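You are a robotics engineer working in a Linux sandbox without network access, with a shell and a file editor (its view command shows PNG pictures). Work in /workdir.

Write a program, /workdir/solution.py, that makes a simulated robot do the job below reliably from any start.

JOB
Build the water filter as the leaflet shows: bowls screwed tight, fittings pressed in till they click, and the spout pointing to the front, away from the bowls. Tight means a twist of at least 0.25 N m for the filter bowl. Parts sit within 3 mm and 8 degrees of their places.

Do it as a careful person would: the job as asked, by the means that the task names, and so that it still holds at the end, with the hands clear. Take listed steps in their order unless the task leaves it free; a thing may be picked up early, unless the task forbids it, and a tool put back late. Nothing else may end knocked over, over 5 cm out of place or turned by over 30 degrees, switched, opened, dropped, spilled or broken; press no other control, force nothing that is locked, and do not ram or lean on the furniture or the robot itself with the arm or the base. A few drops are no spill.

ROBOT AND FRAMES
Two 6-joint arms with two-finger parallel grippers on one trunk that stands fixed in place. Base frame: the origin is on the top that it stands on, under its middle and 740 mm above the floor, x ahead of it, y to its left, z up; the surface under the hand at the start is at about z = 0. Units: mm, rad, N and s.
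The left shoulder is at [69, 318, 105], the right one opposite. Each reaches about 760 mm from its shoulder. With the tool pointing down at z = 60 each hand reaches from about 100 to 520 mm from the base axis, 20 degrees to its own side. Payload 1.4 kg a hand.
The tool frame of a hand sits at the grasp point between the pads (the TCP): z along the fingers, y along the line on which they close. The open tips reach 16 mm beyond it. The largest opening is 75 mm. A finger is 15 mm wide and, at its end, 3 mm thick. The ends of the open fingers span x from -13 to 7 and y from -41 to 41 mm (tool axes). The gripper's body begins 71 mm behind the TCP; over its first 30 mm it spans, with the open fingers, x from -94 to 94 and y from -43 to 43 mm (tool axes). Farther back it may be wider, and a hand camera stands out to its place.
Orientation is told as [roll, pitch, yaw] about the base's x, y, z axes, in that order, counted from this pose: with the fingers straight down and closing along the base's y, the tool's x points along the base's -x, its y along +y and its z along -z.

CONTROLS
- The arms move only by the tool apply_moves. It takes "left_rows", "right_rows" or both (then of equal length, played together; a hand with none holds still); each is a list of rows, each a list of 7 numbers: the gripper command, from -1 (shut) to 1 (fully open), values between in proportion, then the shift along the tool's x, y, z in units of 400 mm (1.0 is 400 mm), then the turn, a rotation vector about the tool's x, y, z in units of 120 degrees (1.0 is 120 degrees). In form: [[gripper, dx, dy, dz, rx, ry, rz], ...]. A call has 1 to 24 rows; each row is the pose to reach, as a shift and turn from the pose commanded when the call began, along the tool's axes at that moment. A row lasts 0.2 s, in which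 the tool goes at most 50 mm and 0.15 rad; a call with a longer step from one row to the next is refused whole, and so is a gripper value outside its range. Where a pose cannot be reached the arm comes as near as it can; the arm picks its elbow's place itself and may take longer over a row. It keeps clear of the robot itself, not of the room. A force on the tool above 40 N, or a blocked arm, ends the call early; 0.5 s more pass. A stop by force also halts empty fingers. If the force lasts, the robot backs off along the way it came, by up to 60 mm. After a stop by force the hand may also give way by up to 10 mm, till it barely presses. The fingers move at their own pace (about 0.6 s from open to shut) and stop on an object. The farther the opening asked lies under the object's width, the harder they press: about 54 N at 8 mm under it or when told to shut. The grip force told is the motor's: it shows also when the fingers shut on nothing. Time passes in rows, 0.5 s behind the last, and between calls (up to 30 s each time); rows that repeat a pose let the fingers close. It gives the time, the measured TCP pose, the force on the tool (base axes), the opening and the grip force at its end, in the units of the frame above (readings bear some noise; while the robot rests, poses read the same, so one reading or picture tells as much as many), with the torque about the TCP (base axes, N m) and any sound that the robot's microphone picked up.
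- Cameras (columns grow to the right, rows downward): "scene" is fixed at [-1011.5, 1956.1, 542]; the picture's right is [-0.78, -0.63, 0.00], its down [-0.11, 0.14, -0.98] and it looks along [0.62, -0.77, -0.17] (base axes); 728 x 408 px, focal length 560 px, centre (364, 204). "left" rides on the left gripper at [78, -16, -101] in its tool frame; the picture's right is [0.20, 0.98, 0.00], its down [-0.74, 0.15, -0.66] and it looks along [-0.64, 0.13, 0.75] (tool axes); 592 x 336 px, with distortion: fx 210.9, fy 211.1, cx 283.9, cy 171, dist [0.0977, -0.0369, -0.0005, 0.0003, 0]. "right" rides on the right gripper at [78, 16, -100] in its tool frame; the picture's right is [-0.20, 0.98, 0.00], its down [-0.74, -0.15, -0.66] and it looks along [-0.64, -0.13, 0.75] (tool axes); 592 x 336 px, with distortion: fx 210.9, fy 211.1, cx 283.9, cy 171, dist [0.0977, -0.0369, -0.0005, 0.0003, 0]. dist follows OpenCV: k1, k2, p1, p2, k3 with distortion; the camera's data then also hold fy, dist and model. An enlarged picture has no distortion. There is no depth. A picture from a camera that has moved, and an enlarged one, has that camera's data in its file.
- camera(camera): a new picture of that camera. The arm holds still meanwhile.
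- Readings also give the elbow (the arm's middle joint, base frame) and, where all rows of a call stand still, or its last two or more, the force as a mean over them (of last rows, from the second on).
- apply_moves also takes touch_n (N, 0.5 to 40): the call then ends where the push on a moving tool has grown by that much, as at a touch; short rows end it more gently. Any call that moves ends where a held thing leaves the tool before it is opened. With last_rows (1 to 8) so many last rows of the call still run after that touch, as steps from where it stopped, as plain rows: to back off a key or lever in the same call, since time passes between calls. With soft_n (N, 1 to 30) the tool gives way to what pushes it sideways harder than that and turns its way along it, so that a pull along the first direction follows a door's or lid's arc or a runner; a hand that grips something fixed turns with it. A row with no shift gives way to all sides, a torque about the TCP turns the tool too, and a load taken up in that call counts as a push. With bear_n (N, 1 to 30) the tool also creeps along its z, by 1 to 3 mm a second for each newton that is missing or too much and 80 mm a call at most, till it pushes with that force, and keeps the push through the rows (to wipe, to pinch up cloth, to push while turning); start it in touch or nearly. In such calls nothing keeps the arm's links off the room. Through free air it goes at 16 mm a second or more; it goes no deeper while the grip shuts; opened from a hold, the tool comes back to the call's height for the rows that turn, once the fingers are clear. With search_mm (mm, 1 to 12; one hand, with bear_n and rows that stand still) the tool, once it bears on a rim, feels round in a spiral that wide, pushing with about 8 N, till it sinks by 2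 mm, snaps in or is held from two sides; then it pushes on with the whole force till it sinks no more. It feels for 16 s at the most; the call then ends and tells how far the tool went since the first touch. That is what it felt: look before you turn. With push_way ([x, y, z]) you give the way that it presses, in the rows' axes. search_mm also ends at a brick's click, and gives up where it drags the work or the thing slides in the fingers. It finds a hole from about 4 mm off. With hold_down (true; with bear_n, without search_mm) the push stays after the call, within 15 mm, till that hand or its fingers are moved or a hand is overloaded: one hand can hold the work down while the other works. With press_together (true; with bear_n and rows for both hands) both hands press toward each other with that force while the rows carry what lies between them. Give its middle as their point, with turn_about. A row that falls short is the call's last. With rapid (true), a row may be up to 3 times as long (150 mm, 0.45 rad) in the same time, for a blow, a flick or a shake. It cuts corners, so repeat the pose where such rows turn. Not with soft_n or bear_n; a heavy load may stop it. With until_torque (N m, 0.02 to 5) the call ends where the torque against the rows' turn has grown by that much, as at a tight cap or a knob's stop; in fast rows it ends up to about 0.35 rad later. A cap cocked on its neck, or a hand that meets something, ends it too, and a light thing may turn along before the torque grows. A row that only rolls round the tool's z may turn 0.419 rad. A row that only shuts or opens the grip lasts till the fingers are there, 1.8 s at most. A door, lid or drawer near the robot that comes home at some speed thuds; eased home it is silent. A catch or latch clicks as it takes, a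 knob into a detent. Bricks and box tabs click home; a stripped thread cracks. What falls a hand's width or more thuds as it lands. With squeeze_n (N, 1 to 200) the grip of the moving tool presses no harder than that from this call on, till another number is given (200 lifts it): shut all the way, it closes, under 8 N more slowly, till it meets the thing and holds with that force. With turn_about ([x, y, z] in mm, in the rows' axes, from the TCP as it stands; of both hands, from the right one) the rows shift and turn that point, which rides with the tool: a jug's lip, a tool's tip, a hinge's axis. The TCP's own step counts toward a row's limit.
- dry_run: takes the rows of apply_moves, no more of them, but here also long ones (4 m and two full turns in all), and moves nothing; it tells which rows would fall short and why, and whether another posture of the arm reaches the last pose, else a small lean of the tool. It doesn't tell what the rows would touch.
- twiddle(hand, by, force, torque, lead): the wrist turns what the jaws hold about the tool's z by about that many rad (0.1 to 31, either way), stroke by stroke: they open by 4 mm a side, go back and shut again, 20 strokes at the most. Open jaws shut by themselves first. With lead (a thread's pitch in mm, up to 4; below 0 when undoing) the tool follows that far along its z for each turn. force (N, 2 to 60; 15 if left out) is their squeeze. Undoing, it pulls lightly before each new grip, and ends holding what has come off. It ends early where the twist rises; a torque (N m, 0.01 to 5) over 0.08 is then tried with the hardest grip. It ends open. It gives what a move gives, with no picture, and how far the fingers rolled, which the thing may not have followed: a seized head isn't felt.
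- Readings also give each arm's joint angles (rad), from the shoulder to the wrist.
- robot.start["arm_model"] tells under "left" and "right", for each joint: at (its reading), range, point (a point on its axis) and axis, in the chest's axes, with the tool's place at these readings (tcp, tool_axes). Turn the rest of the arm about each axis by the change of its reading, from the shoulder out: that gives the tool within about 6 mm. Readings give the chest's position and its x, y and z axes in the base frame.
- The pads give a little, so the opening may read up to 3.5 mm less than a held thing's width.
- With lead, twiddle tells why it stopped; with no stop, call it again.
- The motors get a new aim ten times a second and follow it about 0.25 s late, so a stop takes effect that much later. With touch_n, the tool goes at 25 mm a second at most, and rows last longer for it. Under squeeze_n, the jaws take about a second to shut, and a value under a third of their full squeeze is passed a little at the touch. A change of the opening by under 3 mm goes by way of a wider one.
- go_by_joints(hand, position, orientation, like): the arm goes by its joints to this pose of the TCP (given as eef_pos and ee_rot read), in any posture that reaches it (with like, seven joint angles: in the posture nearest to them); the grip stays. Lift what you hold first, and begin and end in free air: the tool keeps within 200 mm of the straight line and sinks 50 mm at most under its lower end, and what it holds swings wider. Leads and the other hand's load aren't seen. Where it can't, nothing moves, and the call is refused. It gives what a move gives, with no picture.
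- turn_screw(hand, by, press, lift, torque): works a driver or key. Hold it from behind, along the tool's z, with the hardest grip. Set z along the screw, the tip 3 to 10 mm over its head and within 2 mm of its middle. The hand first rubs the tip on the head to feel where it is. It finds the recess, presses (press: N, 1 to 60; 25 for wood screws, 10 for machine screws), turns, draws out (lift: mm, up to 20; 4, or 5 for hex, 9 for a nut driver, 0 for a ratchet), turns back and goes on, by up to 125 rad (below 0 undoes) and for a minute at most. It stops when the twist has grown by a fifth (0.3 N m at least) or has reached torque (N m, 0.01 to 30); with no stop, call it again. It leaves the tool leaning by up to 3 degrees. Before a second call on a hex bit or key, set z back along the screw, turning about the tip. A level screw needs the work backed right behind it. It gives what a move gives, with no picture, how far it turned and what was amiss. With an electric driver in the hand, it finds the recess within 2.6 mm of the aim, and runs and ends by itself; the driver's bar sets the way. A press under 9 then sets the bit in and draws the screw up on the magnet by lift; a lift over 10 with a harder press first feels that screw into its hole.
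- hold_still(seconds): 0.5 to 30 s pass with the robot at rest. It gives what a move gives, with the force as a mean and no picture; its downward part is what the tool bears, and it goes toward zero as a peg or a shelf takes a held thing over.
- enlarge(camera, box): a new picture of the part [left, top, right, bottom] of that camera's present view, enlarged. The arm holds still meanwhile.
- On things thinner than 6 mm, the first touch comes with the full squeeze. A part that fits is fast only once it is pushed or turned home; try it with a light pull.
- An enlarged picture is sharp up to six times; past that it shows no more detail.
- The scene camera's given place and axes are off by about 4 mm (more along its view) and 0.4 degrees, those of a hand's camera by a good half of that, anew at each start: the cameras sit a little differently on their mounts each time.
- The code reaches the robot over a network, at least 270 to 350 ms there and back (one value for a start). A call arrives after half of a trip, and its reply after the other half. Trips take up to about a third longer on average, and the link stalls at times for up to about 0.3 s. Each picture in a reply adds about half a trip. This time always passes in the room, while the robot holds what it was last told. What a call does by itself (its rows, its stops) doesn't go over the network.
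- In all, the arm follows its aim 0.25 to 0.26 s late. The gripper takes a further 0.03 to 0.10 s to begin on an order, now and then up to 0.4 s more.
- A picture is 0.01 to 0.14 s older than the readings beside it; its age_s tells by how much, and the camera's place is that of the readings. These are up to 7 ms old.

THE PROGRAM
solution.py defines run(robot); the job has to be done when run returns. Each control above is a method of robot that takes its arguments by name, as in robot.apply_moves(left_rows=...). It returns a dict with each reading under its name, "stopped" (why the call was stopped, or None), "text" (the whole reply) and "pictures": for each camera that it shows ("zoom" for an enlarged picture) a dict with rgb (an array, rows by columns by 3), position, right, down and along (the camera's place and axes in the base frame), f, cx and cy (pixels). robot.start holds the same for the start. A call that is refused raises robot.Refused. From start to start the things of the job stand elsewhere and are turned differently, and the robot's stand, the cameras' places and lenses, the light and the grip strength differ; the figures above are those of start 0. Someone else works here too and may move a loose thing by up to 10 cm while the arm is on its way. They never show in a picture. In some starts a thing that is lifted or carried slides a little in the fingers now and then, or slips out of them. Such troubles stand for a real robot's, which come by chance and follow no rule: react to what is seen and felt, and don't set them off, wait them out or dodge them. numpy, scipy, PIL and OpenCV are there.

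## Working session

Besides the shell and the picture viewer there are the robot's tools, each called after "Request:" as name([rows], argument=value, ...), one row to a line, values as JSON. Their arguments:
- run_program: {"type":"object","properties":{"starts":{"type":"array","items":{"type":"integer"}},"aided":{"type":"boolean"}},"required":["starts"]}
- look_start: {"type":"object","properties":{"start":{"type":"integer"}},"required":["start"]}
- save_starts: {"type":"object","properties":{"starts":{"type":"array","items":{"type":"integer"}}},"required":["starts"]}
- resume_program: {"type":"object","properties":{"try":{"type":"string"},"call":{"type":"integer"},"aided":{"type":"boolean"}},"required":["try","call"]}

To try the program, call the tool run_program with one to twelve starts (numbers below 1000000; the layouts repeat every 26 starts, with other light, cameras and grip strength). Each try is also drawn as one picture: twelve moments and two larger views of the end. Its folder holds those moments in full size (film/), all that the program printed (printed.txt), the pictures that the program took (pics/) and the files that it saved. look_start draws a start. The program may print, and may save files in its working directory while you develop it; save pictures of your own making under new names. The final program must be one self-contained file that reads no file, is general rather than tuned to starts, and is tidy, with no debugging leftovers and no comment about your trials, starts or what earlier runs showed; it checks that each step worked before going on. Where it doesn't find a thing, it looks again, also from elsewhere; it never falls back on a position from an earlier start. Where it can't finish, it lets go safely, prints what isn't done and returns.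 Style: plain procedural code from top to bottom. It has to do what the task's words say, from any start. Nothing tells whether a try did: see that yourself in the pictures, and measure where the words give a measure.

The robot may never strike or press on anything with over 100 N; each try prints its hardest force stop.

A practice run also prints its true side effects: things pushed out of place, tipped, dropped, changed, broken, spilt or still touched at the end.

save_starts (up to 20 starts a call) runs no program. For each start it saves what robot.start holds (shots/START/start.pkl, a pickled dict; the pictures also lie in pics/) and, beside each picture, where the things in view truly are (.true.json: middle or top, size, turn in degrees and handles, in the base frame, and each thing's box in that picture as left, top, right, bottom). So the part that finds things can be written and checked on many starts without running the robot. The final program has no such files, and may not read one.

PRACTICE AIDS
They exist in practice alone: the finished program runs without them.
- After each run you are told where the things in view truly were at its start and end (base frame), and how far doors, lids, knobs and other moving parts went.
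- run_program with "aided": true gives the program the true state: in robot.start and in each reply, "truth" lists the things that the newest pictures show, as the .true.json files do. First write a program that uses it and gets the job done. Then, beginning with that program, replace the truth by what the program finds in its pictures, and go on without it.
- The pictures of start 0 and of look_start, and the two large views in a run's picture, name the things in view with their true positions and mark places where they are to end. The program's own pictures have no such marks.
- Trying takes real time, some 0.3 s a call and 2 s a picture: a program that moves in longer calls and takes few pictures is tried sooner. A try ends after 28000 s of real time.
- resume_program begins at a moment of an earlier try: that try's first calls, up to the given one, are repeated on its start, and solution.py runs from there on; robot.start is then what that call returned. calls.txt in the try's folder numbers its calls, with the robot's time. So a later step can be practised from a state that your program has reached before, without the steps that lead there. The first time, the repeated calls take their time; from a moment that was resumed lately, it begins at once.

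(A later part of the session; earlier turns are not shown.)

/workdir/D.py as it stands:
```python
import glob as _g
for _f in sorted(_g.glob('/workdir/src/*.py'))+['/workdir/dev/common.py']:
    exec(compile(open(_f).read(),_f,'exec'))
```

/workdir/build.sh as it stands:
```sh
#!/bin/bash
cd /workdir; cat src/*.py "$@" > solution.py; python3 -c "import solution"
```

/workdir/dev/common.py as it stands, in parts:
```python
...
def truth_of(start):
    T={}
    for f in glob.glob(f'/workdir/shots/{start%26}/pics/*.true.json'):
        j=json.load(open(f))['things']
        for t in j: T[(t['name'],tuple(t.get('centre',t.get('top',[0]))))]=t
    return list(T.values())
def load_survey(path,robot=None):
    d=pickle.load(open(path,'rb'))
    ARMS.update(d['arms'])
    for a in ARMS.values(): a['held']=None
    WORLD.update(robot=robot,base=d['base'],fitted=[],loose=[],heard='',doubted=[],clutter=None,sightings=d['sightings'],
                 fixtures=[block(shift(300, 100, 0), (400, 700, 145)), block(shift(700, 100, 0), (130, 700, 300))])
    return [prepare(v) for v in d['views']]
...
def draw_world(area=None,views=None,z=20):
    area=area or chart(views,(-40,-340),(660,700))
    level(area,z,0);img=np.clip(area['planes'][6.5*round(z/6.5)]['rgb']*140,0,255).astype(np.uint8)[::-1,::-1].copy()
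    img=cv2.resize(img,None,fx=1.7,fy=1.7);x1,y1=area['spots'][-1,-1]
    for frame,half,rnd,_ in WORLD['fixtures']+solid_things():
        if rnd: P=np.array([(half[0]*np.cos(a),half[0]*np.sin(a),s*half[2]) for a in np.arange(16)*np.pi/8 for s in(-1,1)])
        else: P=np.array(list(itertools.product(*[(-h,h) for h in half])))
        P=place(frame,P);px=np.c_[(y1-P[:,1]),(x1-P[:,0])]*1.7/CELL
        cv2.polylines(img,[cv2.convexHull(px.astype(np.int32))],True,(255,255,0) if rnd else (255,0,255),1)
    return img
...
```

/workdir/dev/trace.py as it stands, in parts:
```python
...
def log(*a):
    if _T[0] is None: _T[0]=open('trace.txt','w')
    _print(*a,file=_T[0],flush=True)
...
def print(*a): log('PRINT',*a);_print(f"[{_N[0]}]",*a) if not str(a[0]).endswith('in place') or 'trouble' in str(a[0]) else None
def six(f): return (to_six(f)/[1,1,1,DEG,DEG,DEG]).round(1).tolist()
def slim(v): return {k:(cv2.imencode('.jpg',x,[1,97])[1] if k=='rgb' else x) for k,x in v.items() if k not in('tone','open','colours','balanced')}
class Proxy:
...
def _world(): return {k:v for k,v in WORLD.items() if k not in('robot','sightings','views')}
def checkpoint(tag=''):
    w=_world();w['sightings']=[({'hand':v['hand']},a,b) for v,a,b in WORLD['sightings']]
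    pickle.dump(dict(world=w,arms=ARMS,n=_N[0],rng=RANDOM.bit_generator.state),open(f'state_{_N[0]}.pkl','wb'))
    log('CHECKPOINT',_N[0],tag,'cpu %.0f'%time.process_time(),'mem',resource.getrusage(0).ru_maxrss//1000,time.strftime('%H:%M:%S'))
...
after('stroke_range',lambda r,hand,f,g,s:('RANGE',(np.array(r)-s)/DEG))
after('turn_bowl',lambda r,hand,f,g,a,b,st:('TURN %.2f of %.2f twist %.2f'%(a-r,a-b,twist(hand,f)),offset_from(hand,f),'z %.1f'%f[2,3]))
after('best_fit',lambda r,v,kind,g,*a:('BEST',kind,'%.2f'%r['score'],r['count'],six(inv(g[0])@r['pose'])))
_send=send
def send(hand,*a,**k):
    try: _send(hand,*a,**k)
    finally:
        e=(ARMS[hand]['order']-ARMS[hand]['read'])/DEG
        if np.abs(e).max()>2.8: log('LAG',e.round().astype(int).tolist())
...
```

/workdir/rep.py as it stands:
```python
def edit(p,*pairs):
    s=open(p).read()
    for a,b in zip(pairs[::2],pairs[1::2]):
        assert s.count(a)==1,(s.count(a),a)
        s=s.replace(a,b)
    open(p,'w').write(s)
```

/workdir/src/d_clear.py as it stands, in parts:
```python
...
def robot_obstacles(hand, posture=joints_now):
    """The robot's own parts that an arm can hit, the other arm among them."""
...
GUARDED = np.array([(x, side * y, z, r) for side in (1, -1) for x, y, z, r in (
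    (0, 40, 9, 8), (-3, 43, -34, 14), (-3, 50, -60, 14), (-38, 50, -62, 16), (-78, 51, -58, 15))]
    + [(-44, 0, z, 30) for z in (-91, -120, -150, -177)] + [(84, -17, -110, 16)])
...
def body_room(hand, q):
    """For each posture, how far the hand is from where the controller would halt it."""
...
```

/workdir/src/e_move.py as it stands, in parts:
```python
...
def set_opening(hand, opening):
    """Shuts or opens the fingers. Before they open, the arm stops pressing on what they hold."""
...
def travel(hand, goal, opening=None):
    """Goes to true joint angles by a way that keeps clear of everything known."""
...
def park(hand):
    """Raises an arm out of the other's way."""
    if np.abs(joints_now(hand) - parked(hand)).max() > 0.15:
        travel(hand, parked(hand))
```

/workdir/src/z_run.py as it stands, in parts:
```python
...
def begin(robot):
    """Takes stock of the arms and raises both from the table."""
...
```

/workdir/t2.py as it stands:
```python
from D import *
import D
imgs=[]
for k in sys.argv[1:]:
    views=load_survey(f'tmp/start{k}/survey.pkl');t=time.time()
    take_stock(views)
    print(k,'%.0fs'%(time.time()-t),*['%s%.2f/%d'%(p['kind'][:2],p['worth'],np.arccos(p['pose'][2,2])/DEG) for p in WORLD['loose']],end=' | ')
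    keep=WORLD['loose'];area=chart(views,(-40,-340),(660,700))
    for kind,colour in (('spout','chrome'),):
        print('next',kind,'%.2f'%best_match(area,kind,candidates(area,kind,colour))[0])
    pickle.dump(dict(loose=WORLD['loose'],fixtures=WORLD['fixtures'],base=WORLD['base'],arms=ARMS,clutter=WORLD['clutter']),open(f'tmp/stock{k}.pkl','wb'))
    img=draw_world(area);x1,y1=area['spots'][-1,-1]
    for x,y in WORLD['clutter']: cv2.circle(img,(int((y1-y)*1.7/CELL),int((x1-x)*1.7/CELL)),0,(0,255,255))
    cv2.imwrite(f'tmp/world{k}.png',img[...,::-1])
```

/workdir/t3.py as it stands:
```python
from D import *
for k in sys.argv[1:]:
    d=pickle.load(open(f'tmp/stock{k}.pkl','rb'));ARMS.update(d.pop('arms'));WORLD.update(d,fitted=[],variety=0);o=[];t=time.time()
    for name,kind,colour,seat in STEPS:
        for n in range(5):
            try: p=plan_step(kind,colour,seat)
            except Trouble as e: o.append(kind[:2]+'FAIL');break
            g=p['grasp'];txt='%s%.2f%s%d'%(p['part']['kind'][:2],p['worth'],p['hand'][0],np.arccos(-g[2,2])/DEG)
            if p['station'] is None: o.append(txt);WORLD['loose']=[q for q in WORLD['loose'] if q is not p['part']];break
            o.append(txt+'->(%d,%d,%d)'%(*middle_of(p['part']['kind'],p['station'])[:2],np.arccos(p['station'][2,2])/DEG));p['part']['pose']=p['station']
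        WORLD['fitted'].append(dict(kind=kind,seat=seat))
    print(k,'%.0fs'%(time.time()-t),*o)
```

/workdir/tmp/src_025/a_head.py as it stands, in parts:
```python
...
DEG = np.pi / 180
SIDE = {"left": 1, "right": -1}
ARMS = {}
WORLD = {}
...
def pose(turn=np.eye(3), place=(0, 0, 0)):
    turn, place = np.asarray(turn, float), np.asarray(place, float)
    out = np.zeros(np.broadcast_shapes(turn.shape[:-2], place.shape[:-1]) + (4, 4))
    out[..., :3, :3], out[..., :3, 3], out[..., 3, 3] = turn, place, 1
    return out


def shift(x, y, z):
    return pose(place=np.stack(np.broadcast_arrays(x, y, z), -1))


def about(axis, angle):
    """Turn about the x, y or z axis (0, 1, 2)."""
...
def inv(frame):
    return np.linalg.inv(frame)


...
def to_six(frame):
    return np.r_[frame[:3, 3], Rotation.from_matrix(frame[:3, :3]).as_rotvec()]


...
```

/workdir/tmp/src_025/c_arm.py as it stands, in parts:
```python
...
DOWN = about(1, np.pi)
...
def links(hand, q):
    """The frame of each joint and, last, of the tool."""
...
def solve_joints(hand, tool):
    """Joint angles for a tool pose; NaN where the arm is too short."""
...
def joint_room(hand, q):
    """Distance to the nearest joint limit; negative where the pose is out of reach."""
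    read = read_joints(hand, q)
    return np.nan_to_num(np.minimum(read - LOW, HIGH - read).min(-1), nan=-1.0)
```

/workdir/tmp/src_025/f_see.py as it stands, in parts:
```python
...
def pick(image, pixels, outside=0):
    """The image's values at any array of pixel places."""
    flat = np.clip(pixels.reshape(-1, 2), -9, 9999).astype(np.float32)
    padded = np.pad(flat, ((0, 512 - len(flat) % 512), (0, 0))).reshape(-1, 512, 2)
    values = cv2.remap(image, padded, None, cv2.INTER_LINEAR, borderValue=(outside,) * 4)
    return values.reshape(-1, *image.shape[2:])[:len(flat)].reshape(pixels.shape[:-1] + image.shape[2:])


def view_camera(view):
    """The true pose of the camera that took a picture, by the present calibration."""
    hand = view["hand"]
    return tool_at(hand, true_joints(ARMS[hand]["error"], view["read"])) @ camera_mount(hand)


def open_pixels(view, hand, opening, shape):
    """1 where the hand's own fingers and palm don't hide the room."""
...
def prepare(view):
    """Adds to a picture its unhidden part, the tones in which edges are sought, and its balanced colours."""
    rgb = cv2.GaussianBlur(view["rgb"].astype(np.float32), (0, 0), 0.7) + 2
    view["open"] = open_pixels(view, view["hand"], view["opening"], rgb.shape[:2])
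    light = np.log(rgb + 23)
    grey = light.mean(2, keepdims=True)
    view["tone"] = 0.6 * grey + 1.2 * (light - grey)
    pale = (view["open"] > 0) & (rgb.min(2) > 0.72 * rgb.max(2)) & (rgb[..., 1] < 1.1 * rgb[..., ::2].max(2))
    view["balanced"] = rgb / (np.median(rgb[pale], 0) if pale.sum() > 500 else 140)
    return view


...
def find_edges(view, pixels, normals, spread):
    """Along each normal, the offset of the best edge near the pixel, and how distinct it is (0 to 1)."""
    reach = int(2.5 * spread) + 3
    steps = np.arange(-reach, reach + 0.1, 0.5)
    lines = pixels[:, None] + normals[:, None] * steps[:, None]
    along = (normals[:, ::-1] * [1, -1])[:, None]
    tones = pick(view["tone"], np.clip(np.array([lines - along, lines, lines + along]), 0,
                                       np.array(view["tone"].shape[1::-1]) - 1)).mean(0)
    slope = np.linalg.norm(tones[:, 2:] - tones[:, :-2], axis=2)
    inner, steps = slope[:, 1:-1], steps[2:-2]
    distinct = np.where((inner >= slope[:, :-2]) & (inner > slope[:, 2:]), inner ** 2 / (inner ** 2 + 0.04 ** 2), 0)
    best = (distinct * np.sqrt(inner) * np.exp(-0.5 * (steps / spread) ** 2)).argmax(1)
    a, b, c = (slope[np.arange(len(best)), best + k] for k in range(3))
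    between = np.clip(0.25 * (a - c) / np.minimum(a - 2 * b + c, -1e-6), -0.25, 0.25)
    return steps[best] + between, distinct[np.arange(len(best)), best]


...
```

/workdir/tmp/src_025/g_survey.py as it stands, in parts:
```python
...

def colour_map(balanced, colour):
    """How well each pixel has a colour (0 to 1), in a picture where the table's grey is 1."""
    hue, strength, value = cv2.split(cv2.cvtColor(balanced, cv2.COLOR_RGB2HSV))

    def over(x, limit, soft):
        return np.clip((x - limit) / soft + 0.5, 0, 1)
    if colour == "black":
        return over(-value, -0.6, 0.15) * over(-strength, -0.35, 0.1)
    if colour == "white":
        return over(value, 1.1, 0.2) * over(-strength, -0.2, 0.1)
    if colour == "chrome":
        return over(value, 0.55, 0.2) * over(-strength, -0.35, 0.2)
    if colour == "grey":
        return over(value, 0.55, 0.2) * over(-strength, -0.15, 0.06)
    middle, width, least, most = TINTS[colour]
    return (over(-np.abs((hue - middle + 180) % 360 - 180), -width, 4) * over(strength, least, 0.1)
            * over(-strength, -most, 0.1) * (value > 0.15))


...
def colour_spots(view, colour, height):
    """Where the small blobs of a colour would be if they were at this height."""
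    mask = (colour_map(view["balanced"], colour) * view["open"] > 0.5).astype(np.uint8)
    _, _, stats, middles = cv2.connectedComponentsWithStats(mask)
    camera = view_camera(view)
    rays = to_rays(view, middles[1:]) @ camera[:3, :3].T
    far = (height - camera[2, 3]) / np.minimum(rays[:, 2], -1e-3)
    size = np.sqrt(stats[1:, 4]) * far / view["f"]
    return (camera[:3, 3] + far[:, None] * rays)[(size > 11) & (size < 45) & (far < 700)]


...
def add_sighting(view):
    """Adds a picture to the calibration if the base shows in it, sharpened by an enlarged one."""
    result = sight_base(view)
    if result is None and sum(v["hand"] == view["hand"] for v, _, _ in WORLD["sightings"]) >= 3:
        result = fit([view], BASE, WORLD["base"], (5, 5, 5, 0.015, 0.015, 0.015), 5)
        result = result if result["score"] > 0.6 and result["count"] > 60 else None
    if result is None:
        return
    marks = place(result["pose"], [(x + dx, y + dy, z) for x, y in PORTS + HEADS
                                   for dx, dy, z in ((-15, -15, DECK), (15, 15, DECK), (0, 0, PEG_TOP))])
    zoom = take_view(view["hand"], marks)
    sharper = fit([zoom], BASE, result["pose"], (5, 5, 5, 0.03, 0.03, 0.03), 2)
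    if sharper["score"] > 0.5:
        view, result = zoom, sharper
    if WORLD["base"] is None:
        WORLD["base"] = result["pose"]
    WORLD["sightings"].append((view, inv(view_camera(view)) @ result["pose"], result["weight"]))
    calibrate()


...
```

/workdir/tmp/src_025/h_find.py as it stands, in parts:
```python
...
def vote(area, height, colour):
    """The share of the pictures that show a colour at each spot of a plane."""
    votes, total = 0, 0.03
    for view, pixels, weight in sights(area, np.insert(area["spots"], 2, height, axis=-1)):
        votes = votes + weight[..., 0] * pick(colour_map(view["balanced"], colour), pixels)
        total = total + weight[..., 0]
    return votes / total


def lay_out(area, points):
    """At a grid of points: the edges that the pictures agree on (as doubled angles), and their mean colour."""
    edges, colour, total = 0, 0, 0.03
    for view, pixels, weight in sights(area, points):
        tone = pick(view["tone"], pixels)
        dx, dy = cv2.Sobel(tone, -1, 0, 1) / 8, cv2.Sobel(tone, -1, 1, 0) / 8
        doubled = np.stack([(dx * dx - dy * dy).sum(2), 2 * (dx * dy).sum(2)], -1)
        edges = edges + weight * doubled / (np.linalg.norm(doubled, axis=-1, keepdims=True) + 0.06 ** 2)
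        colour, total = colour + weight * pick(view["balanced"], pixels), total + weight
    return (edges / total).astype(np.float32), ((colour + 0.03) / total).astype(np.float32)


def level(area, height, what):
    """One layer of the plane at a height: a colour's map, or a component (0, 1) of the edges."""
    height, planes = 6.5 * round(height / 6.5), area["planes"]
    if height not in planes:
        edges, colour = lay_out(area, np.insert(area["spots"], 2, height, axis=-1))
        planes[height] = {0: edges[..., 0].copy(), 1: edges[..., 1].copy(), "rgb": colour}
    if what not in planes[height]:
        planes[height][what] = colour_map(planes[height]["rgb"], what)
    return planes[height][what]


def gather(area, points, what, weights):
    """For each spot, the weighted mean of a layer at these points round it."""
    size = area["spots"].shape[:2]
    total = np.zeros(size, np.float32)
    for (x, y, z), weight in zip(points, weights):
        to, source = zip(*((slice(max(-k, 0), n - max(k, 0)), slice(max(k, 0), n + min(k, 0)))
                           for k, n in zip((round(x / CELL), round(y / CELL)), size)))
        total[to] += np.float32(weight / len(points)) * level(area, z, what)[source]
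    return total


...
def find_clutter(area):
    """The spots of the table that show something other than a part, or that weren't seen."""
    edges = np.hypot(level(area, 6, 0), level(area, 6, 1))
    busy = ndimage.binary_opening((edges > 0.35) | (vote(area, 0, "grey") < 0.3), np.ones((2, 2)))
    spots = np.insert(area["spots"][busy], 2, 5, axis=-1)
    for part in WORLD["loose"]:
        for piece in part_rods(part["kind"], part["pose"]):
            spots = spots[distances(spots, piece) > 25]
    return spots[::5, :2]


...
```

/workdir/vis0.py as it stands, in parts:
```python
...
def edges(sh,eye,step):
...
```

```bash
cd /workdir && grep -n "def colour_map" src/*.py && python3 - <<'E'
from rep import edit
edit('src/f_see.py',
'''    """Adds to a picture its unhidden part, the tones in which edges are sought, and its balanced colours."""
    rgb = cv2.GaussianBlur(view["rgb"].astype(np.float32), (0, 0), 0.7) + 2
    view["open"] = open_pixels(view, view["hand"], view["opening"], rgb.shape[:2])
    light = np.log(rgb + 23)
    grey = light.mean(2, keepdims=True)
    view["tone"] = 0.6 * grey + 1.2 * (light - grey)
    pale = (view["open"] > 0) & (rgb.min(2) > 0.72 * rgb.max(2)) & (rgb[..., 1] < 1.1 * rgb[..., ::2].max(2))
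    view["balanced"] = rgb / (np.median(rgb[pale], 0) if pale.sum() > 500 else 140)
    return view
''','''    """Adds to a picture its unhidden part, a smoothed copy (64 steps a level), and the table's grey in that."""
    rgb = view["smooth"] = cv2.GaussianBlur(view["rgb"].astype(np.uint16) * 64 + 128, (7, 7), 0.7)
    view["open"] = open_pixels(view, view["hand"], view["opening"], rgb.shape[:2])
    pale = (view["open"] > 0) & (rgb.min(2) > 0.72 * rgb.max(2)) & (rgb[..., 1] < 1.1 * rgb[..., ::2].max(2))
    view["grey"] = np.float32(np.median(rgb[pale], 0) if pale.sum() > 500 else [9000] * 3)
    return view


def tone_of(smooth):
    """The tones in which edges are sought: colour counts twice as much as brightness."""
    return np.log(smooth + np.float32(1472)) @ np.float32(1.2 * np.eye(3) - 0.2)
''',
'''    tones = pick(view["tone"], np.clip(np.array([lines - along, lines, lines + along]), 0,
                                       np.array(view["tone"].shape[1::-1]) - 1)).mean(0)
''','''    lines = np.clip(np.array([lines - along, lines, lines + along]), 0, np.array(view["open"].shape[::-1]) - 1)
    tones = tone_of(pick(view["smooth"], lines)).mean(0)
''')
edit('src/g_survey.py',
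'''def colour_map(balanced, colour):
    """How well each pixel has a colour (0 to 1), in a picture where the table's grey is 1."""
    hue, strength, value = cv2.split(cv2.cvtColor(balanced, cv2.COLOR_RGB2HSV))
''','''def colour_map(rgb, grey, colour):
    """How well each pixel has a colour (0 to 1), given the table's grey in that picture."""
    hue, strength, value = cv2.split(cv2.cvtColor(np.float32(rgb / grey), cv2.COLOR_RGB2HSV))
''','colour_map(view["balanced"], colour)','colour_map(view["smooth"], view["grey"], colour)',
'''    WORLD["sightings"].append((view, inv(view_camera(view)) @ result["pose"], result["weight"]))
''','''    WORLD["sightings"].append(({"hand": view["hand"], "read": view["read"]},
                               inv(view_camera(view)) @ result["pose"], result["weight"]))
''')
edit('src/h_find.py','pick(colour_map(view["balanced"], colour), pixels)','pick(colour_map(view["smooth"], view["grey"], colour), pixels)',
'''        tone = pick(view["tone"], pixels)
''','''        smooth = pick(view["smooth"], pixels)
        tone = tone_of(smooth)
''','weight * pick(view["balanced"], pixels)','weight * (smooth / view["grey"])',
'''    """One layer of the plane at a height: a colour's map, or a component (0, 1) of the edges."""''',
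'''    """One layer of the plane at a height, in per cent: a colour's map, or a component (0, 1) of the edges."""''',
'''        planes[height] = {0: edges[..., 0].copy(), 1: edges[..., 1].copy(), "rgb": colour}
''','''        planes[height] = {k: np.rint(100 * edges[..., k]).astype(np.int8) for k in (0, 1)}
        planes[height]["rgb"] = np.rint(100 * np.minimum(colour, 2.5)).astype(np.uint8)
''','''colour_map(planes[height]["rgb"], what)''','''np.rint(100 * colour_map(planes[height]["rgb"], 100, what)).astype(np.int8)''',
'np.float32(weight / len(points))','np.float32(0.01 * weight / len(points))',
'''    edges = np.hypot(level(area, 6, 0), level(area, 6, 1))
''','''    edges = np.hypot(0.01 * level(area, 6, 0), 0.01 * level(area, 6, 1))
''')
edit('dev/common.py',"heard='',","clicked=False,shunned=[],variety=0,","area['planes'][6.5*round(z/6.5)]['rgb']*140","area['planes'][6.5*round(z/6.5)]['rgb']*1.4")
edit('dev/trace.py',"not in('tone','open','colours','balanced')","not in('smooth','open','grey')",
"""    w=_world();w['sightings']=[({'hand':v['hand']},a,b) for v,a,b in WORLD['sightings']]""","""    w=_world();w['sightings']=WORLD['sightings']""",
"lambda r,hand,f,g,a,b,st:","lambda r,hand,f,g,a,b,*st:",
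"    try: _send(hand,*a,**k)","    try: return _send(hand,*a,**k)")
edit('t3.py',"variety=0)","variety=0,shunned=[])")
E
./build.sh; cp tmp/stock25.pkl tmp/stock25_old.pkl; (/usr/bin/time -f "%M KB" python3 t2.py 25 3 2>&1 | tail -3) & (python3 t3.py 0 1 2 4 9 12 14 22; echo) ; wait
```

```text
src/g_survey.py:8:def colour_map(balanced, colour):
bash: line 245: /usr/bin/time: No such file or directory
0 14s ni0.74l12 kn0.34l17 kn0.82l19 ri0.66l12 ri0.66l12 ri0.66l12 ca0.82l19 ca0.82l19 ca0.82l19 bo0.55l35 bo0.38l35 bo0.36l35 sp0.26l39->(396,181,0) sp0.74l27
1 8s ni0.74l12 kn0.82l19 kn0.82l19 ri0.66l12 ri0.66l19 ri0.56l19 ca0.81l27 ca0.81l27 ca0.78l27 bo0.55l42 bo0.26l42 bo0.46r65 sp0.72r27
2 7s ni0.70r27 kn0.81l19 kn0.82l19 ri0.66l19 ri0.66l19 ri0.66l12 ca0.81l27 ca0.81l27 ca0.81l27 bo0.40r50 bo0.51l42 bo0.45l57 sp0.76l27
4 12s ri0.17l4->(120,525,0) ri0.17l2->(195,465,0) niFAIL kn0.82r19 kn0.82l19 ri0.66l12 ri0.27l12 ri0.27l4 ca0.81l27 ca0.82l19 ca0.82l19 bo0.58r42 bo0.52l42 bo0.54l42 sp0.76l27
9 18s ni0.74l12 kn0.82l19 kn0.82l19 ri0.66l12 ri0.66l12 ri0.66l19 ca0.81l27 ca0.82l19 ca0.81l27 bo0.57l50 bo0.38r57 bo0.58r42 sp0.21r62->(313,-52,0) sp0.63r35
12 14s ni0.62l42 kn0.55r42 kn0.81r27 ri0.66l19 ri0.66l19 ri0.66r19 ca0.81l27 ca0.80l27 ca0.81l27 bo0.55l42 bo0.30l42 bo0.53r72 sp0.21l72->(313,37,0) sp0.62l42
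14 12s ni0.74l12 kn0.17l130->(169,597,90) kn0.34l65 kn0.82l19 ri0.66l12 ri0.66l12 ri0.66l12 ca0.82l19 ca0.82l19 ca0.80l27 bo0.55l42 bo0.36l35 bo0.40r72 sp0.30r42
22 8s ni0.70l27 kn0.82l19 kn0.66l50 ri0.66l19 ri0.66l12 ri0.64l27 ca0.81l27 ca0.81l27 ca0.81l27 bo0.52r50 bo0.42l35 bo0.36l42 sp0.76l27
```

```bash
cd /workdir && echo 'import resource;print(resource.getrusage(0).ru_maxrss//1000,"MB")' >> t2.py; python3 t2.py 25 3; python3 t3.py 25 3; python3 - <<'E'
import sys;sys.path.insert(0,'/workdir')
from D import *
for k in range(26):
    o=[]
    for t in {t['name']+str([round(c/20) for c in t.get('centre',[0])]):t for t in truth_of(k)}.values():
        if any(w in t['name'] for w in('knob','nipple','ring','cartridge','bowl','spout')) and 'board' not in t['name']:
            x,y,z=t['centre']
            d=min(np.hypot(x-60,max(abs(abs(y)-300)-75,0))-38,np.hypot(x,y)-50)
            if d<85: o.append('%s(%d,%d,%d|%d)'%(t['name'][-9:],x,y,z,d))
    print(k,*o)
E
```

```text
25 26s bo0.31/0 bo0.30/0 bo0.27/0 ca0.19/0 ca0.23/0 ca0.26/0 ri0.34/0 ri0.31/0 ri0.30/0 kn0.21/0 kn0.20/0 ni0.13/0 sp0.15/0 | next spout 0.04
3 26s bo0.35/0 bo0.32/0 bo0.32/0 ca0.36/0 ca0.38/0 ca0.45/0 ri0.60/0 ri0.55/0 ri0.39/0 kn0.35/0 kn0.35/0 ni0.23/0 sp0.07/95 | next spout 0.04
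317 MB
25 22s ni0.30l12 kn0.13l25 bo0.42r35->(135,75,0) kn0.34l42 ri0.66l12 ri0.66l12 ri0.60l12 ca0.81l27 ca0.81l27 ca0.81l27 bo0.53l42 bo0.33l42 bo0.34l35 sp0.31r42->(296,171,0) sp0.50l42
3 17s ni0.73l12 kn0.82l19 kn0.82r19 ri0.66l12 ri0.66l12 ri0.55l12 ca0.82l19 ca0.82l19 ca0.81r27 bo0.54l50 bo0.42r50 bo0.56r50 sp0.11r62->(278,-57,0) sp0.65r35
0 cartridge(127,449,43|61) blue knob(161,324,17|63) red knob(69,135,17|52)
1
2 red knob(136,-145,17|72)
3 cartridge(93,122,43|70) se nipple(118,51,23|78) blue knob(125,4,17|75) red knob(34,160,17|32)
4 se nipple(135,275,23|37)
5 red knob(78,74,17|57) spout(169,-184,73|78)
6 cartridge(168,425,43|81)
7
8 blue knob(75,160,17|28) red knob(73,68,17|49)
9 red knob(65,-112,17|75)
10 cartridge(56,445,43|32)
11 seal ring(153,214,23|55) red knob(87,-6,17|37)
12 blue knob(158,249,17|60) red knob(155,195,17|61)
13 cartridge(106,147,43|52) se nipple(120,52,23|80)
14 red knob(158,433,17|75)
15 se nipple(95,-162,23|34) red knob(115,34,17|69)
16
17 blue knob(93,81,17|73)
18 se nipple(97,-2,23|47) blue knob(76,156,17|32) red knob(155,-197,17|61)
19
20 cartridge(120,34,43|74) red knob(83,-65,17|55)
21 cartridge(82,168,43|23) se nipple(110,-123,23|75) red knob(100,87,17|82)
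22
23 se nipple(146,166,23|66) blue knob(122,55,17|83)
24 cartridge(95,472,43|65) red knob(127,168,17|49)
25 se nipple(123,416,23|37) blue knob(145,303,17|47)
```

```bash
cd /workdir && cat > dev/m3.py <<'E'
import pickle
def dry(hand,qs,g):
    ch=inv(links(hand,ARMS[hand]['order'])[-1])@links(hand,np.array(qs))[-1]
    rows=[[g,*(to_six(c)/np.repeat([400,120*DEG],3)).tolist()] for c in ch]
    try: return WORLD['robot'].dry_run(**{hand+'_rows':rows})
    except WORLD['robot'].Refused as e: return {'text':'REFUSED '+str(e)}
def run(robot):
    begin(robot);WORLD['fixtures']=[]
    for h in SIDE: park(h)
    R=np.random.default_rng(int(abs(robot.start['left_eef_pos'][0]*1000+robot.start['right_eef_pos'][1]*10)))
    out=[]
    for hand in SIDE:
        s=SIDE[hand]
        travel(hand,np.array([-0.4*s,-0.2,1.5,1.2,0,0]));set_opening(hand,33)
        obs=robot_obstacles(hand);o=ARMS[hand]['order']
        N=400000
        P=np.c_[R.uniform(20,170,N),s*R.uniform(-330,470,N),R.uniform(15,90,N)]
        T=pose(place=P)@about(2,R.uniform(0,6.283,N))@about(1,R.uniform(-1.2,1.3,N))@DOWN
        q=solve_joints(hand,T);q=q[joint_room(hand,q)>0.05][:40000]
        c=body_room(hand,q);q=q[(c>-28)&(c<-3)]
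        n=0
        while n<330:
            b=q[R.integers(len(q))];tb=links(hand,b)[-1]
            end=solve_joints(hand,tb@shift(0,0,np.linspace(-75,0,16)))
            if joint_room(hand,end).min()<0.02: continue
            c=body_room(hand,end)
            if c[0]<8: continue
            first=np.linspace(o,end[0],9)[1:]
            if body_room(hand,first).min()<8: continue
            path=np.vstack([first,end]);g=ARMS[hand]['grip']
            if np.linalg.norm([to_six(x)[3:] for x in inv(links(hand,o)[-1])@links(hand,path)[-1]],axis=1).max()>2.8: continue
            out.append((hand,path,g,dry(hand,path,g)['text']));n+=1
        park(hand)
    pickle.dump(({h:ARMS[h]['read'] for h in SIDE},{h:ARMS[h]['width'] for h in SIDE},out),open('dry.pkl','wb'))
E
./build.sh dev/m3.py
```

```text
(no output)
```

Request:
run_program(starts=[1,3])

```text
start 1: the program ran to its end; ended at 265 s after 676 calls; force stops 0; side effects: none; picture: runs/030_start1/film.png
truly, at the start (base frame, mm): filter base middle [450.0, 97.0, 36.0], turned -84.0 degrees; seal ring middle [208.0, 310.0, 23.0], turned 96.0 degrees; sediment cartridge middle [425.0, 373.0, 43.0], turned 42.0 degrees; seal ring middle [218.0, 224.0, 23.0], turned 96.0 degrees; carbon cartridge middle [330.0, 285.0, 43.0], turned -50.0 degrees; seal ring middle [227.0, 139.0, 23.0], turned 96.0 degrees; ceramic cartridge middle [558.0, 303.0, 43.0], turned 84.0 degrees; filter bowl middle [306.0, -191.0, 54.0], turned 71.0 degrees; filter bowl middle [406.0, -180.0, 54.0], turned 107.0 degrees; filter bowl middle [490.0, -134.0, 54.0], turned 76.0 degrees; hose nipple middle [184.0, -25.0, 23.0], turned 154.0 degrees; blue knob middle [134.0, -100.0, 17.0], turned 115.0 degrees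; red knob middle [309.0, 16.0, 17.0], turned 68.0 degrees; spout middle [238.0, -130.0, 73.0], turned 0.0 degrees; corner post middle [410.0, -260.0, 50.0], turned 90.0 degrees; glass peg middle [454.0, -260.0, 60.0], turned 90.0 degrees
truly, at the end (base frame, mm): filter base middle [450.0, 97.0, 36.0], turned -84.0 degrees; seal ring middle [208.0, 310.0, 23.0], turned 96.0 degrees; sediment cartridge middle [425.0, 373.0, 43.0], turned 42.0 degrees; seal ring middle [218.0, 224.0, 23.0], turned 96.0 degrees; carbon cartridge middle [330.0, 285.0, 43.0], turned -50.0 degrees; seal ring middle [227.0, 139.0, 23.0], turned 96.0 degrees; ceramic cartridge middle [558.0, 303.0, 43.0], turned 84.0 degrees; filter bowl middle [306.0, -191.0, 54.0], turned 71.0 degrees; filter bowl middle [406.0, -180.0, 54.0], turned 107.0 degrees; filter bowl middle [490.0, -134.0, 54.0], turned 76.0 degrees; hose nipple middle [184.0, -25.0, 23.0], turned 154.0 degrees; blue knob middle [134.0, -100.0, 17.0], turned 115.0 degrees; red knob middle [309.0, 16.0, 17.0], turned 68.0 degrees; spout middle [238.0, -130.0, 73.0], turned 0.0 degrees; long rail middle [267.0, -560.0, 7.0], turned -90.0 degrees; orange t-shirt middle [305.0, 695.0, 22.0], its own corners (two of the hem, then the upper outer ends) [[338.0, 715.0, 6.0], [357.0, 704.0, 2.0], [285.0, 748.0, 3.0], [376.0, 647.0, 1.0]], the middle of its top edge [262.0, 678.0, 5.0], 25% lying open

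start 3: the program ran to its end; ended at 307 s after 676 calls; force stops 0; side effects: none; picture: runs/030_start3/film.png
truly, at the start (base frame, mm): filter base middle [322.0, 99.0, 36.0], turned -86.0 degrees; seal ring middle [188.0, 314.0, 23.0], turned 89.0 degrees; sediment cartridge middle [269.0, 365.0, 43.0], turned 176.0 degrees; seal ring middle [187.0, 228.0, 23.0], turned 89.0 degrees; carbon cartridge middle [438.0, 262.0, 43.0], turned -13.0 degrees; seal ring middle [186.0, 142.0, 23.0], turned 89.0 degrees; ceramic cartridge middle [93.0, 122.0, 43.0], turned -114.0 degrees; filter bowl middle [290.0, -128.0, 54.0], turned -91.0 degrees; filter bowl middle [365.0, -160.0, 54.0], turned 74.0 degrees; filter bowl middle [441.0, -73.0, 54.0], turned 95.0 degrees; hose nipple middle [118.0, 51.0, 23.0], turned 18.0 degrees; blue knob middle [125.0, 4.0, 17.0], turned -149.0 degrees; red knob middle [34.0, 160.0, 17.0], turned 97.0 degrees; spout middle [178.0, -142.0, 11.0], turned 16.0 degrees; glass peg middle [403.0, -260.0, 60.0], turned 90.0 degrees; corner post middle [360.0, -260.0, 50.0], turned 90.0 degrees
truly, at the end (base frame, mm): filter base middle [322.0, 99.0, 36.0], turned -86.0 degrees; seal ring middle [188.0, 314.0, 23.0], turned 89.0 degrees; sediment cartridge middle [269.0, 365.0, 43.0], turned 176.0 degrees; seal ring middle [187.0, 228.0, 23.0], turned 89.0 degrees; carbon cartridge middle [438.0, 262.0, 43.0], turned -13.0 degrees; seal ring middle [186.0, 142.0, 23.0], turned 89.0 degrees; filter bowl middle [290.0, -128.0, 54.0], turned -91.0 degrees; filter bowl middle [365.0, -160.0, 54.0], turned 74.0 degrees; filter bowl middle [441.0, -73.0, 54.0], turned 95.0 degrees; red knob middle [34.0,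 160.0, 17.0], turned 97.0 degrees; spout middle [178.0, -142.0, 11.0], turned 16.0 degrees; orange t-shirt middle [255.0, 695.0, 22.0], its own corners (two of the hem, then the upper outer ends) [[288.0, 715.0, 6.0], [307.0, 704.0, 2.0], [235.0, 748.0, 3.0], [326.0, 647.0, 1.0]], the middle of its top edge [212.0, 678.0, 5.0], 25% lying open; plate hoop middle [266.0, -808.0, 47.0], turned 0.0 degrees; plate hoop middle [302.0, -808.0, 47.0], turned 0.0 degrees; plate hoop middle [338.0, -808.0, 47.0], turned 0.0 degrees; cutlery cup middle [190.0, -775.0, 40.0], turned -90.0 degrees
```

```bash
cd /workdir && cat > t12.py <<'E'
from t8 import *
ok=[];bad=[];C=collections.Counter()
for f in sorted(glob.glob('runs/030_*/dry.pkl')):
    rd,w,out=pickle.load(open(f,'rb'))
    for hand,path,g,t in out:
        path=path*([1]*6 if hand=='left' else [-1,1,1,1,-1,-1])
        m=re.search(r'short: row ([\d, ]+) \(row (\d+): ([^;]*); short by ([\d.]+)',t)
        k=int(m[2])-1 if m else 24;C[m[3][:28] if m else t[:20]]+=1
        ok+=list(path[max(k-3,0):k])
        if m and 'body' in m[3]: bad.append(path[k])
ok,bad=np.array(ok),np.array(bad);print(C)
pickle.dump((ok,bad),open('tmp/dry33.pkl','wb'))
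G0=GUARDED.copy()
for op in (75,60,45,33):
    GUARDED[:10,1]=G0[:10,1]-np.sign(G0[:10,1])*(75-op)/2
    print(op,'ok',np.percentile(body_room('left',ok),[0,1,5,25,50]),'bad',np.percentile(body_room('left',bad),[5,25,50,75,90,95,99,100]))
E
python3 t12.py
```

```text
Counter({'the arm would meet the robot': 763, 'every row is in reac': 406, 'the arm would meet the other': 151})
75 ok [-26.6 -19.5 -15.4  -7.1  -1.5] bad [-19.   -9.6  -4.8  -0.6   7.4  11.8  28.3  42.5]
60 ok [-18.6 -13.4  -9.7  -3.3   1.1] bad [-14.5  -8.5  -4.5  -1.1   3.7   8.   30.7  44.8]
45 ok [-19.5 -11.1  -6.2  -0.6   3.6] bad [-12.1  -6.6  -3.2  -0.7   2.2   5.7  34.6  47.6]
33 ok [-20.  -11.5  -5.    1.7   5.9] bad [-11.   -5.2  -1.7   0.7   3.3   6.2  36.   50.3]
```

```bash
cd /workdir && ls && wc -l src/*.py && cat build.sh && cat src/a_head.py src/c_arm.py
```

```text
D.py
build.sh
cal1.py
cal2.py
cal3.py
cal4.py
dev
exp1.py
exp2.py
exp3.py
exp4.py
exp5.py
kin0.py
lib0.py
montage.py
pics
rect.py
rep.py
runs
shots
solution.py
src
start0
survey.py
t.py
t10.py
t11.py
t12.py
t2.py
t3.py
t4.py
t5.py
t6.py
t7.py
t8.py
t9.py
tmp
tr.sh
trace.txt
vis0.py
vw.py
   85 src/a_head.py
   73 src/b_shapes.py
   96 src/c_arm.py
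  157 src/d_clear.py
  197 src/e_move.py
  196 src/f_see.py
  196 src/g_survey.py
  274 src/h_find.py
  174 src/i_plan.py
  250 src/j_work.py
   74 src/k_screw.py
  206 src/z_run.py
 1978 total
#!/bin/bash
cd /workdir; cat src/*.py "$@" > solution.py; python3 -c "import solution"
"""Builds the water filter as its leaflet shows.

Order: nipple and knobs, seal rings, cartridges, bowls, spout. The arms first calibrate themselves on
the filter base, whose shape is known. All places are then measured with the hand cameras, by fitting
the outlines of the parts to the pictures. Units: mm, rad, N. Poses are 4 x 4 matrices.
"""
import itertools

import cv2
import numpy as np
from scipy import ndimage
from scipy.sparse.csgraph import dijkstra
from scipy.spatial import KDTree
from scipy.spatial.transform import Rotation

DEG = np.pi / 180
SIDE = {"left": 1, "right": -1}
ARMS = {}
WORLD = {}
RANDOM = np.random.default_rng(0)


class Trouble(Exception):
    """A step didn't work."""


# ---------------------------------------------------------------- poses

def pose(turn=np.eye(3), place=(0, 0, 0)):
    turn, place = np.asarray(turn, float), np.asarray(place, float)
    out = np.zeros(np.broadcast_shapes(turn.shape[:-2], place.shape[:-1]) + (4, 4))
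    out[..., :3, :3], out[..., :3, 3], out[..., 3, 3] = turn, place, 1
    return out


def shift(x, y, z):
    return pose(place=np.stack(np.broadcast_arrays(x, y, z), -1))


def about(axis, angle):
    """Turn about the x, y or z axis (0, 1, 2)."""
    i, j = (axis + 1) % 3, (axis + 2) % 3
    out = np.zeros(np.shape(angle) + (4, 4)) + np.eye(4)
    out[..., i, i] = out[..., j, j] = np.cos(angle)
    out[..., j, i], out[..., i, j] = np.sin(angle), -np.sin(angle)
    return out


def inv(frame):
    return np.linalg.inv(frame)


def place(frame, points):
    return np.asarray(points) @ np.swapaxes(frame[..., :3, :3], -1, -2) + (
        frame[..., None, :3, 3] if frame.ndim > 2 else frame[:3, 3])


def from_six(six):
    return pose(cv2.Rodrigues(np.array(six[3:], float))[0], six[:3])


def to_six(frame):
    return np.r_[frame[:3, 3], Rotation.from_matrix(frame[:3, :3]).as_rotvec()]


def unit(vector):
    return vector / np.linalg.norm(vector, axis=-1, keepdims=True)


def frame_along(start, end):
    """A frame at start whose z points to end."""
    z = unit(np.subtract(end, start, dtype=float))
    x = unit(np.cross(np.eye(3)[np.abs(z).argmin()], z))
    return pose(np.stack([x, np.cross(z, x), z], 1), start)


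def spin_of(frame):
    """A pose's turn about z."""
    return np.arctan2(frame[1, 0] - frame[0, 1], frame[0, 0] + frame[1, 1])


def on_table(frame):
    return shift(*frame[:2, 3], 0) @ about(2, spin_of(frame))


# ---------------------------------------------------------------- the arms' geometry
# Joint angles: base, shoulder, elbow, wrist pitch, wrist swing, roll; signed alike for both arms.

LOW = np.array([-2.4, -1.535, 0.40, -1.535, -1.535, -2.059])
HIGH = np.array([2.4, 2.059, 3.0, 1.535, 1.535, 2.059])
MIDDLE = np.array([0, 0.5, 1.3, 1.0, 0, 0])
HOME = np.array([0, 0.44, 1.29, 1.42, 0, 0])
STIFFNESS = np.array([80, 80, 80, 10, 10, 10]) * 1000.0
FRICTION = np.array([0.42, 0.25, 0.92, 0.8, 0.62, 0.68]) * DEG
LEAST_MOVE = np.array([0.4, 0.6, 0.6, 0.9, 0.9, 0.9]) * DEG
BASE_PLAY = 0.18 * DEG
DOWN = about(1, np.pi)
FULL_OPENING = 75.0


def links(hand, q):
    """The frame of each joint and, last, of the tool."""
    q = np.moveaxis(np.asarray(q), -1, 0)
    base = shift(60, 300 * SIDE[hand], 105) @ about(2, q[0])
    shoulder = base @ shift(20, 0, 0) @ about(1, q[1])
    elbow = shoulder @ shift(0, 0, 264) @ about(1, q[2] - np.pi / 2)
    pitch = elbow @ shift(245, 0, 60) @ about(1, q[3] - np.pi / 2)
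    swing = pitch @ shift(0, 0, -74) @ about(0, q[4])
    roll = swing @ about(2, q[5])
    return base, shoulder, elbow, pitch, swing, roll, roll @ DOWN @ shift(44, 0, 166.3)


def solve_joints(hand, tool):
    """Joint angles for a tool pose; NaN where the arm is too short."""
    wrist = tool @ shift(-44, 0, -166.3)
    x, y, z = np.moveaxis(wrist[..., :3, 3] - [60, 300 * SIDE[hand], 105], -1, 0)
    heading = np.arctan2(y, x)
    m = about(2, -heading) @ tool @ DOWN
    pitch = np.arctan2(m[..., 0, 2], m[..., 2, 2])
    out, up = np.hypot(x, y) - 20 + 74 * np.sin(pitch), z + 74 * np.cos(pitch)
    forearm = np.hypot(245, 60)
    cosine = (out ** 2 + up ** 2 - 264 ** 2 - forearm ** 2) / (2 * 264 * forearm)
    bend = np.arccos(np.where(np.abs(cosine) <= 1, cosine, np.nan))
    shoulder = np.arctan2(out, up) - np.arctan2(forearm * np.sin(bend), 264 + forearm * cosine)
    elbow = bend + np.arctan2(60, 245)
    return np.stack([heading, shoulder, elbow, pitch + np.pi - shoulder - elbow,
                     -np.arcsin(np.clip(m[..., 1, 2], -1, 1)), np.arctan2(m[..., 1, 0], m[..., 1, 1])], -1)


def jacobian(hand, q, point):
    """How a point that rides with the tool moves, and how the tool turns, for each joint."""
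    frames = links(hand, q)
    axes = np.array([frame[:3, axis] for frame, axis in zip(frames, (2, 1, 1, 1, 0, 2))])
    return np.vstack([np.cross(axes, [point - frame[:3, 3] for frame in frames[:6]]).T, axes.T])


# The readings are not the truth. Each arm's error is: joint offsets, joint gains, a shift and turn of
# its foot, a shift and turn of its camera. Plans are made in true terms, orders in the readings' terms.
ERROR_SPREAD = np.r_[[2.5 * DEG] * 6, [0.01] * 6, [15] * 3, [0.2 * DEG] * 3, [2.5] * 3, [0.25 * DEG] * 3]


def true_joints(error, read):
    return read + error[:6] + error[6:12] * (read - MIDDLE)


def read_joints(hand, q):
    error = ARMS[hand]["error"]
    return (q - error[:6] + error[6:12] * MIDDLE) / (1 + error[6:12])


def foot(hand):
    return from_six(ARMS[hand]["error"][12:18])


def camera_mount(hand):
    return from_six(ARMS[hand]["error"][18:]) @ ARMS[hand]["mount"]


def tool_at(hand, q):
    return foot(hand) @ links(hand, q)[-1]


def joints_for(hand, tool):
    return solve_joints(hand, inv(foot(hand)) @ tool)


def joints_now(hand):
    arm = ARMS[hand]
    return true_joints(arm["error"], arm["read"] + arm["play"])


def tool_now(hand):
    return tool_at(hand, joints_now(hand))


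def joint_room(hand, q):
    """Distance to the nearest joint limit; negative where the pose is out of reach."""
    read = read_joints(hand, q)
    return np.nan_to_num(np.minimum(read - LOW, HIGH - read).min(-1), nan=-1.0)
```

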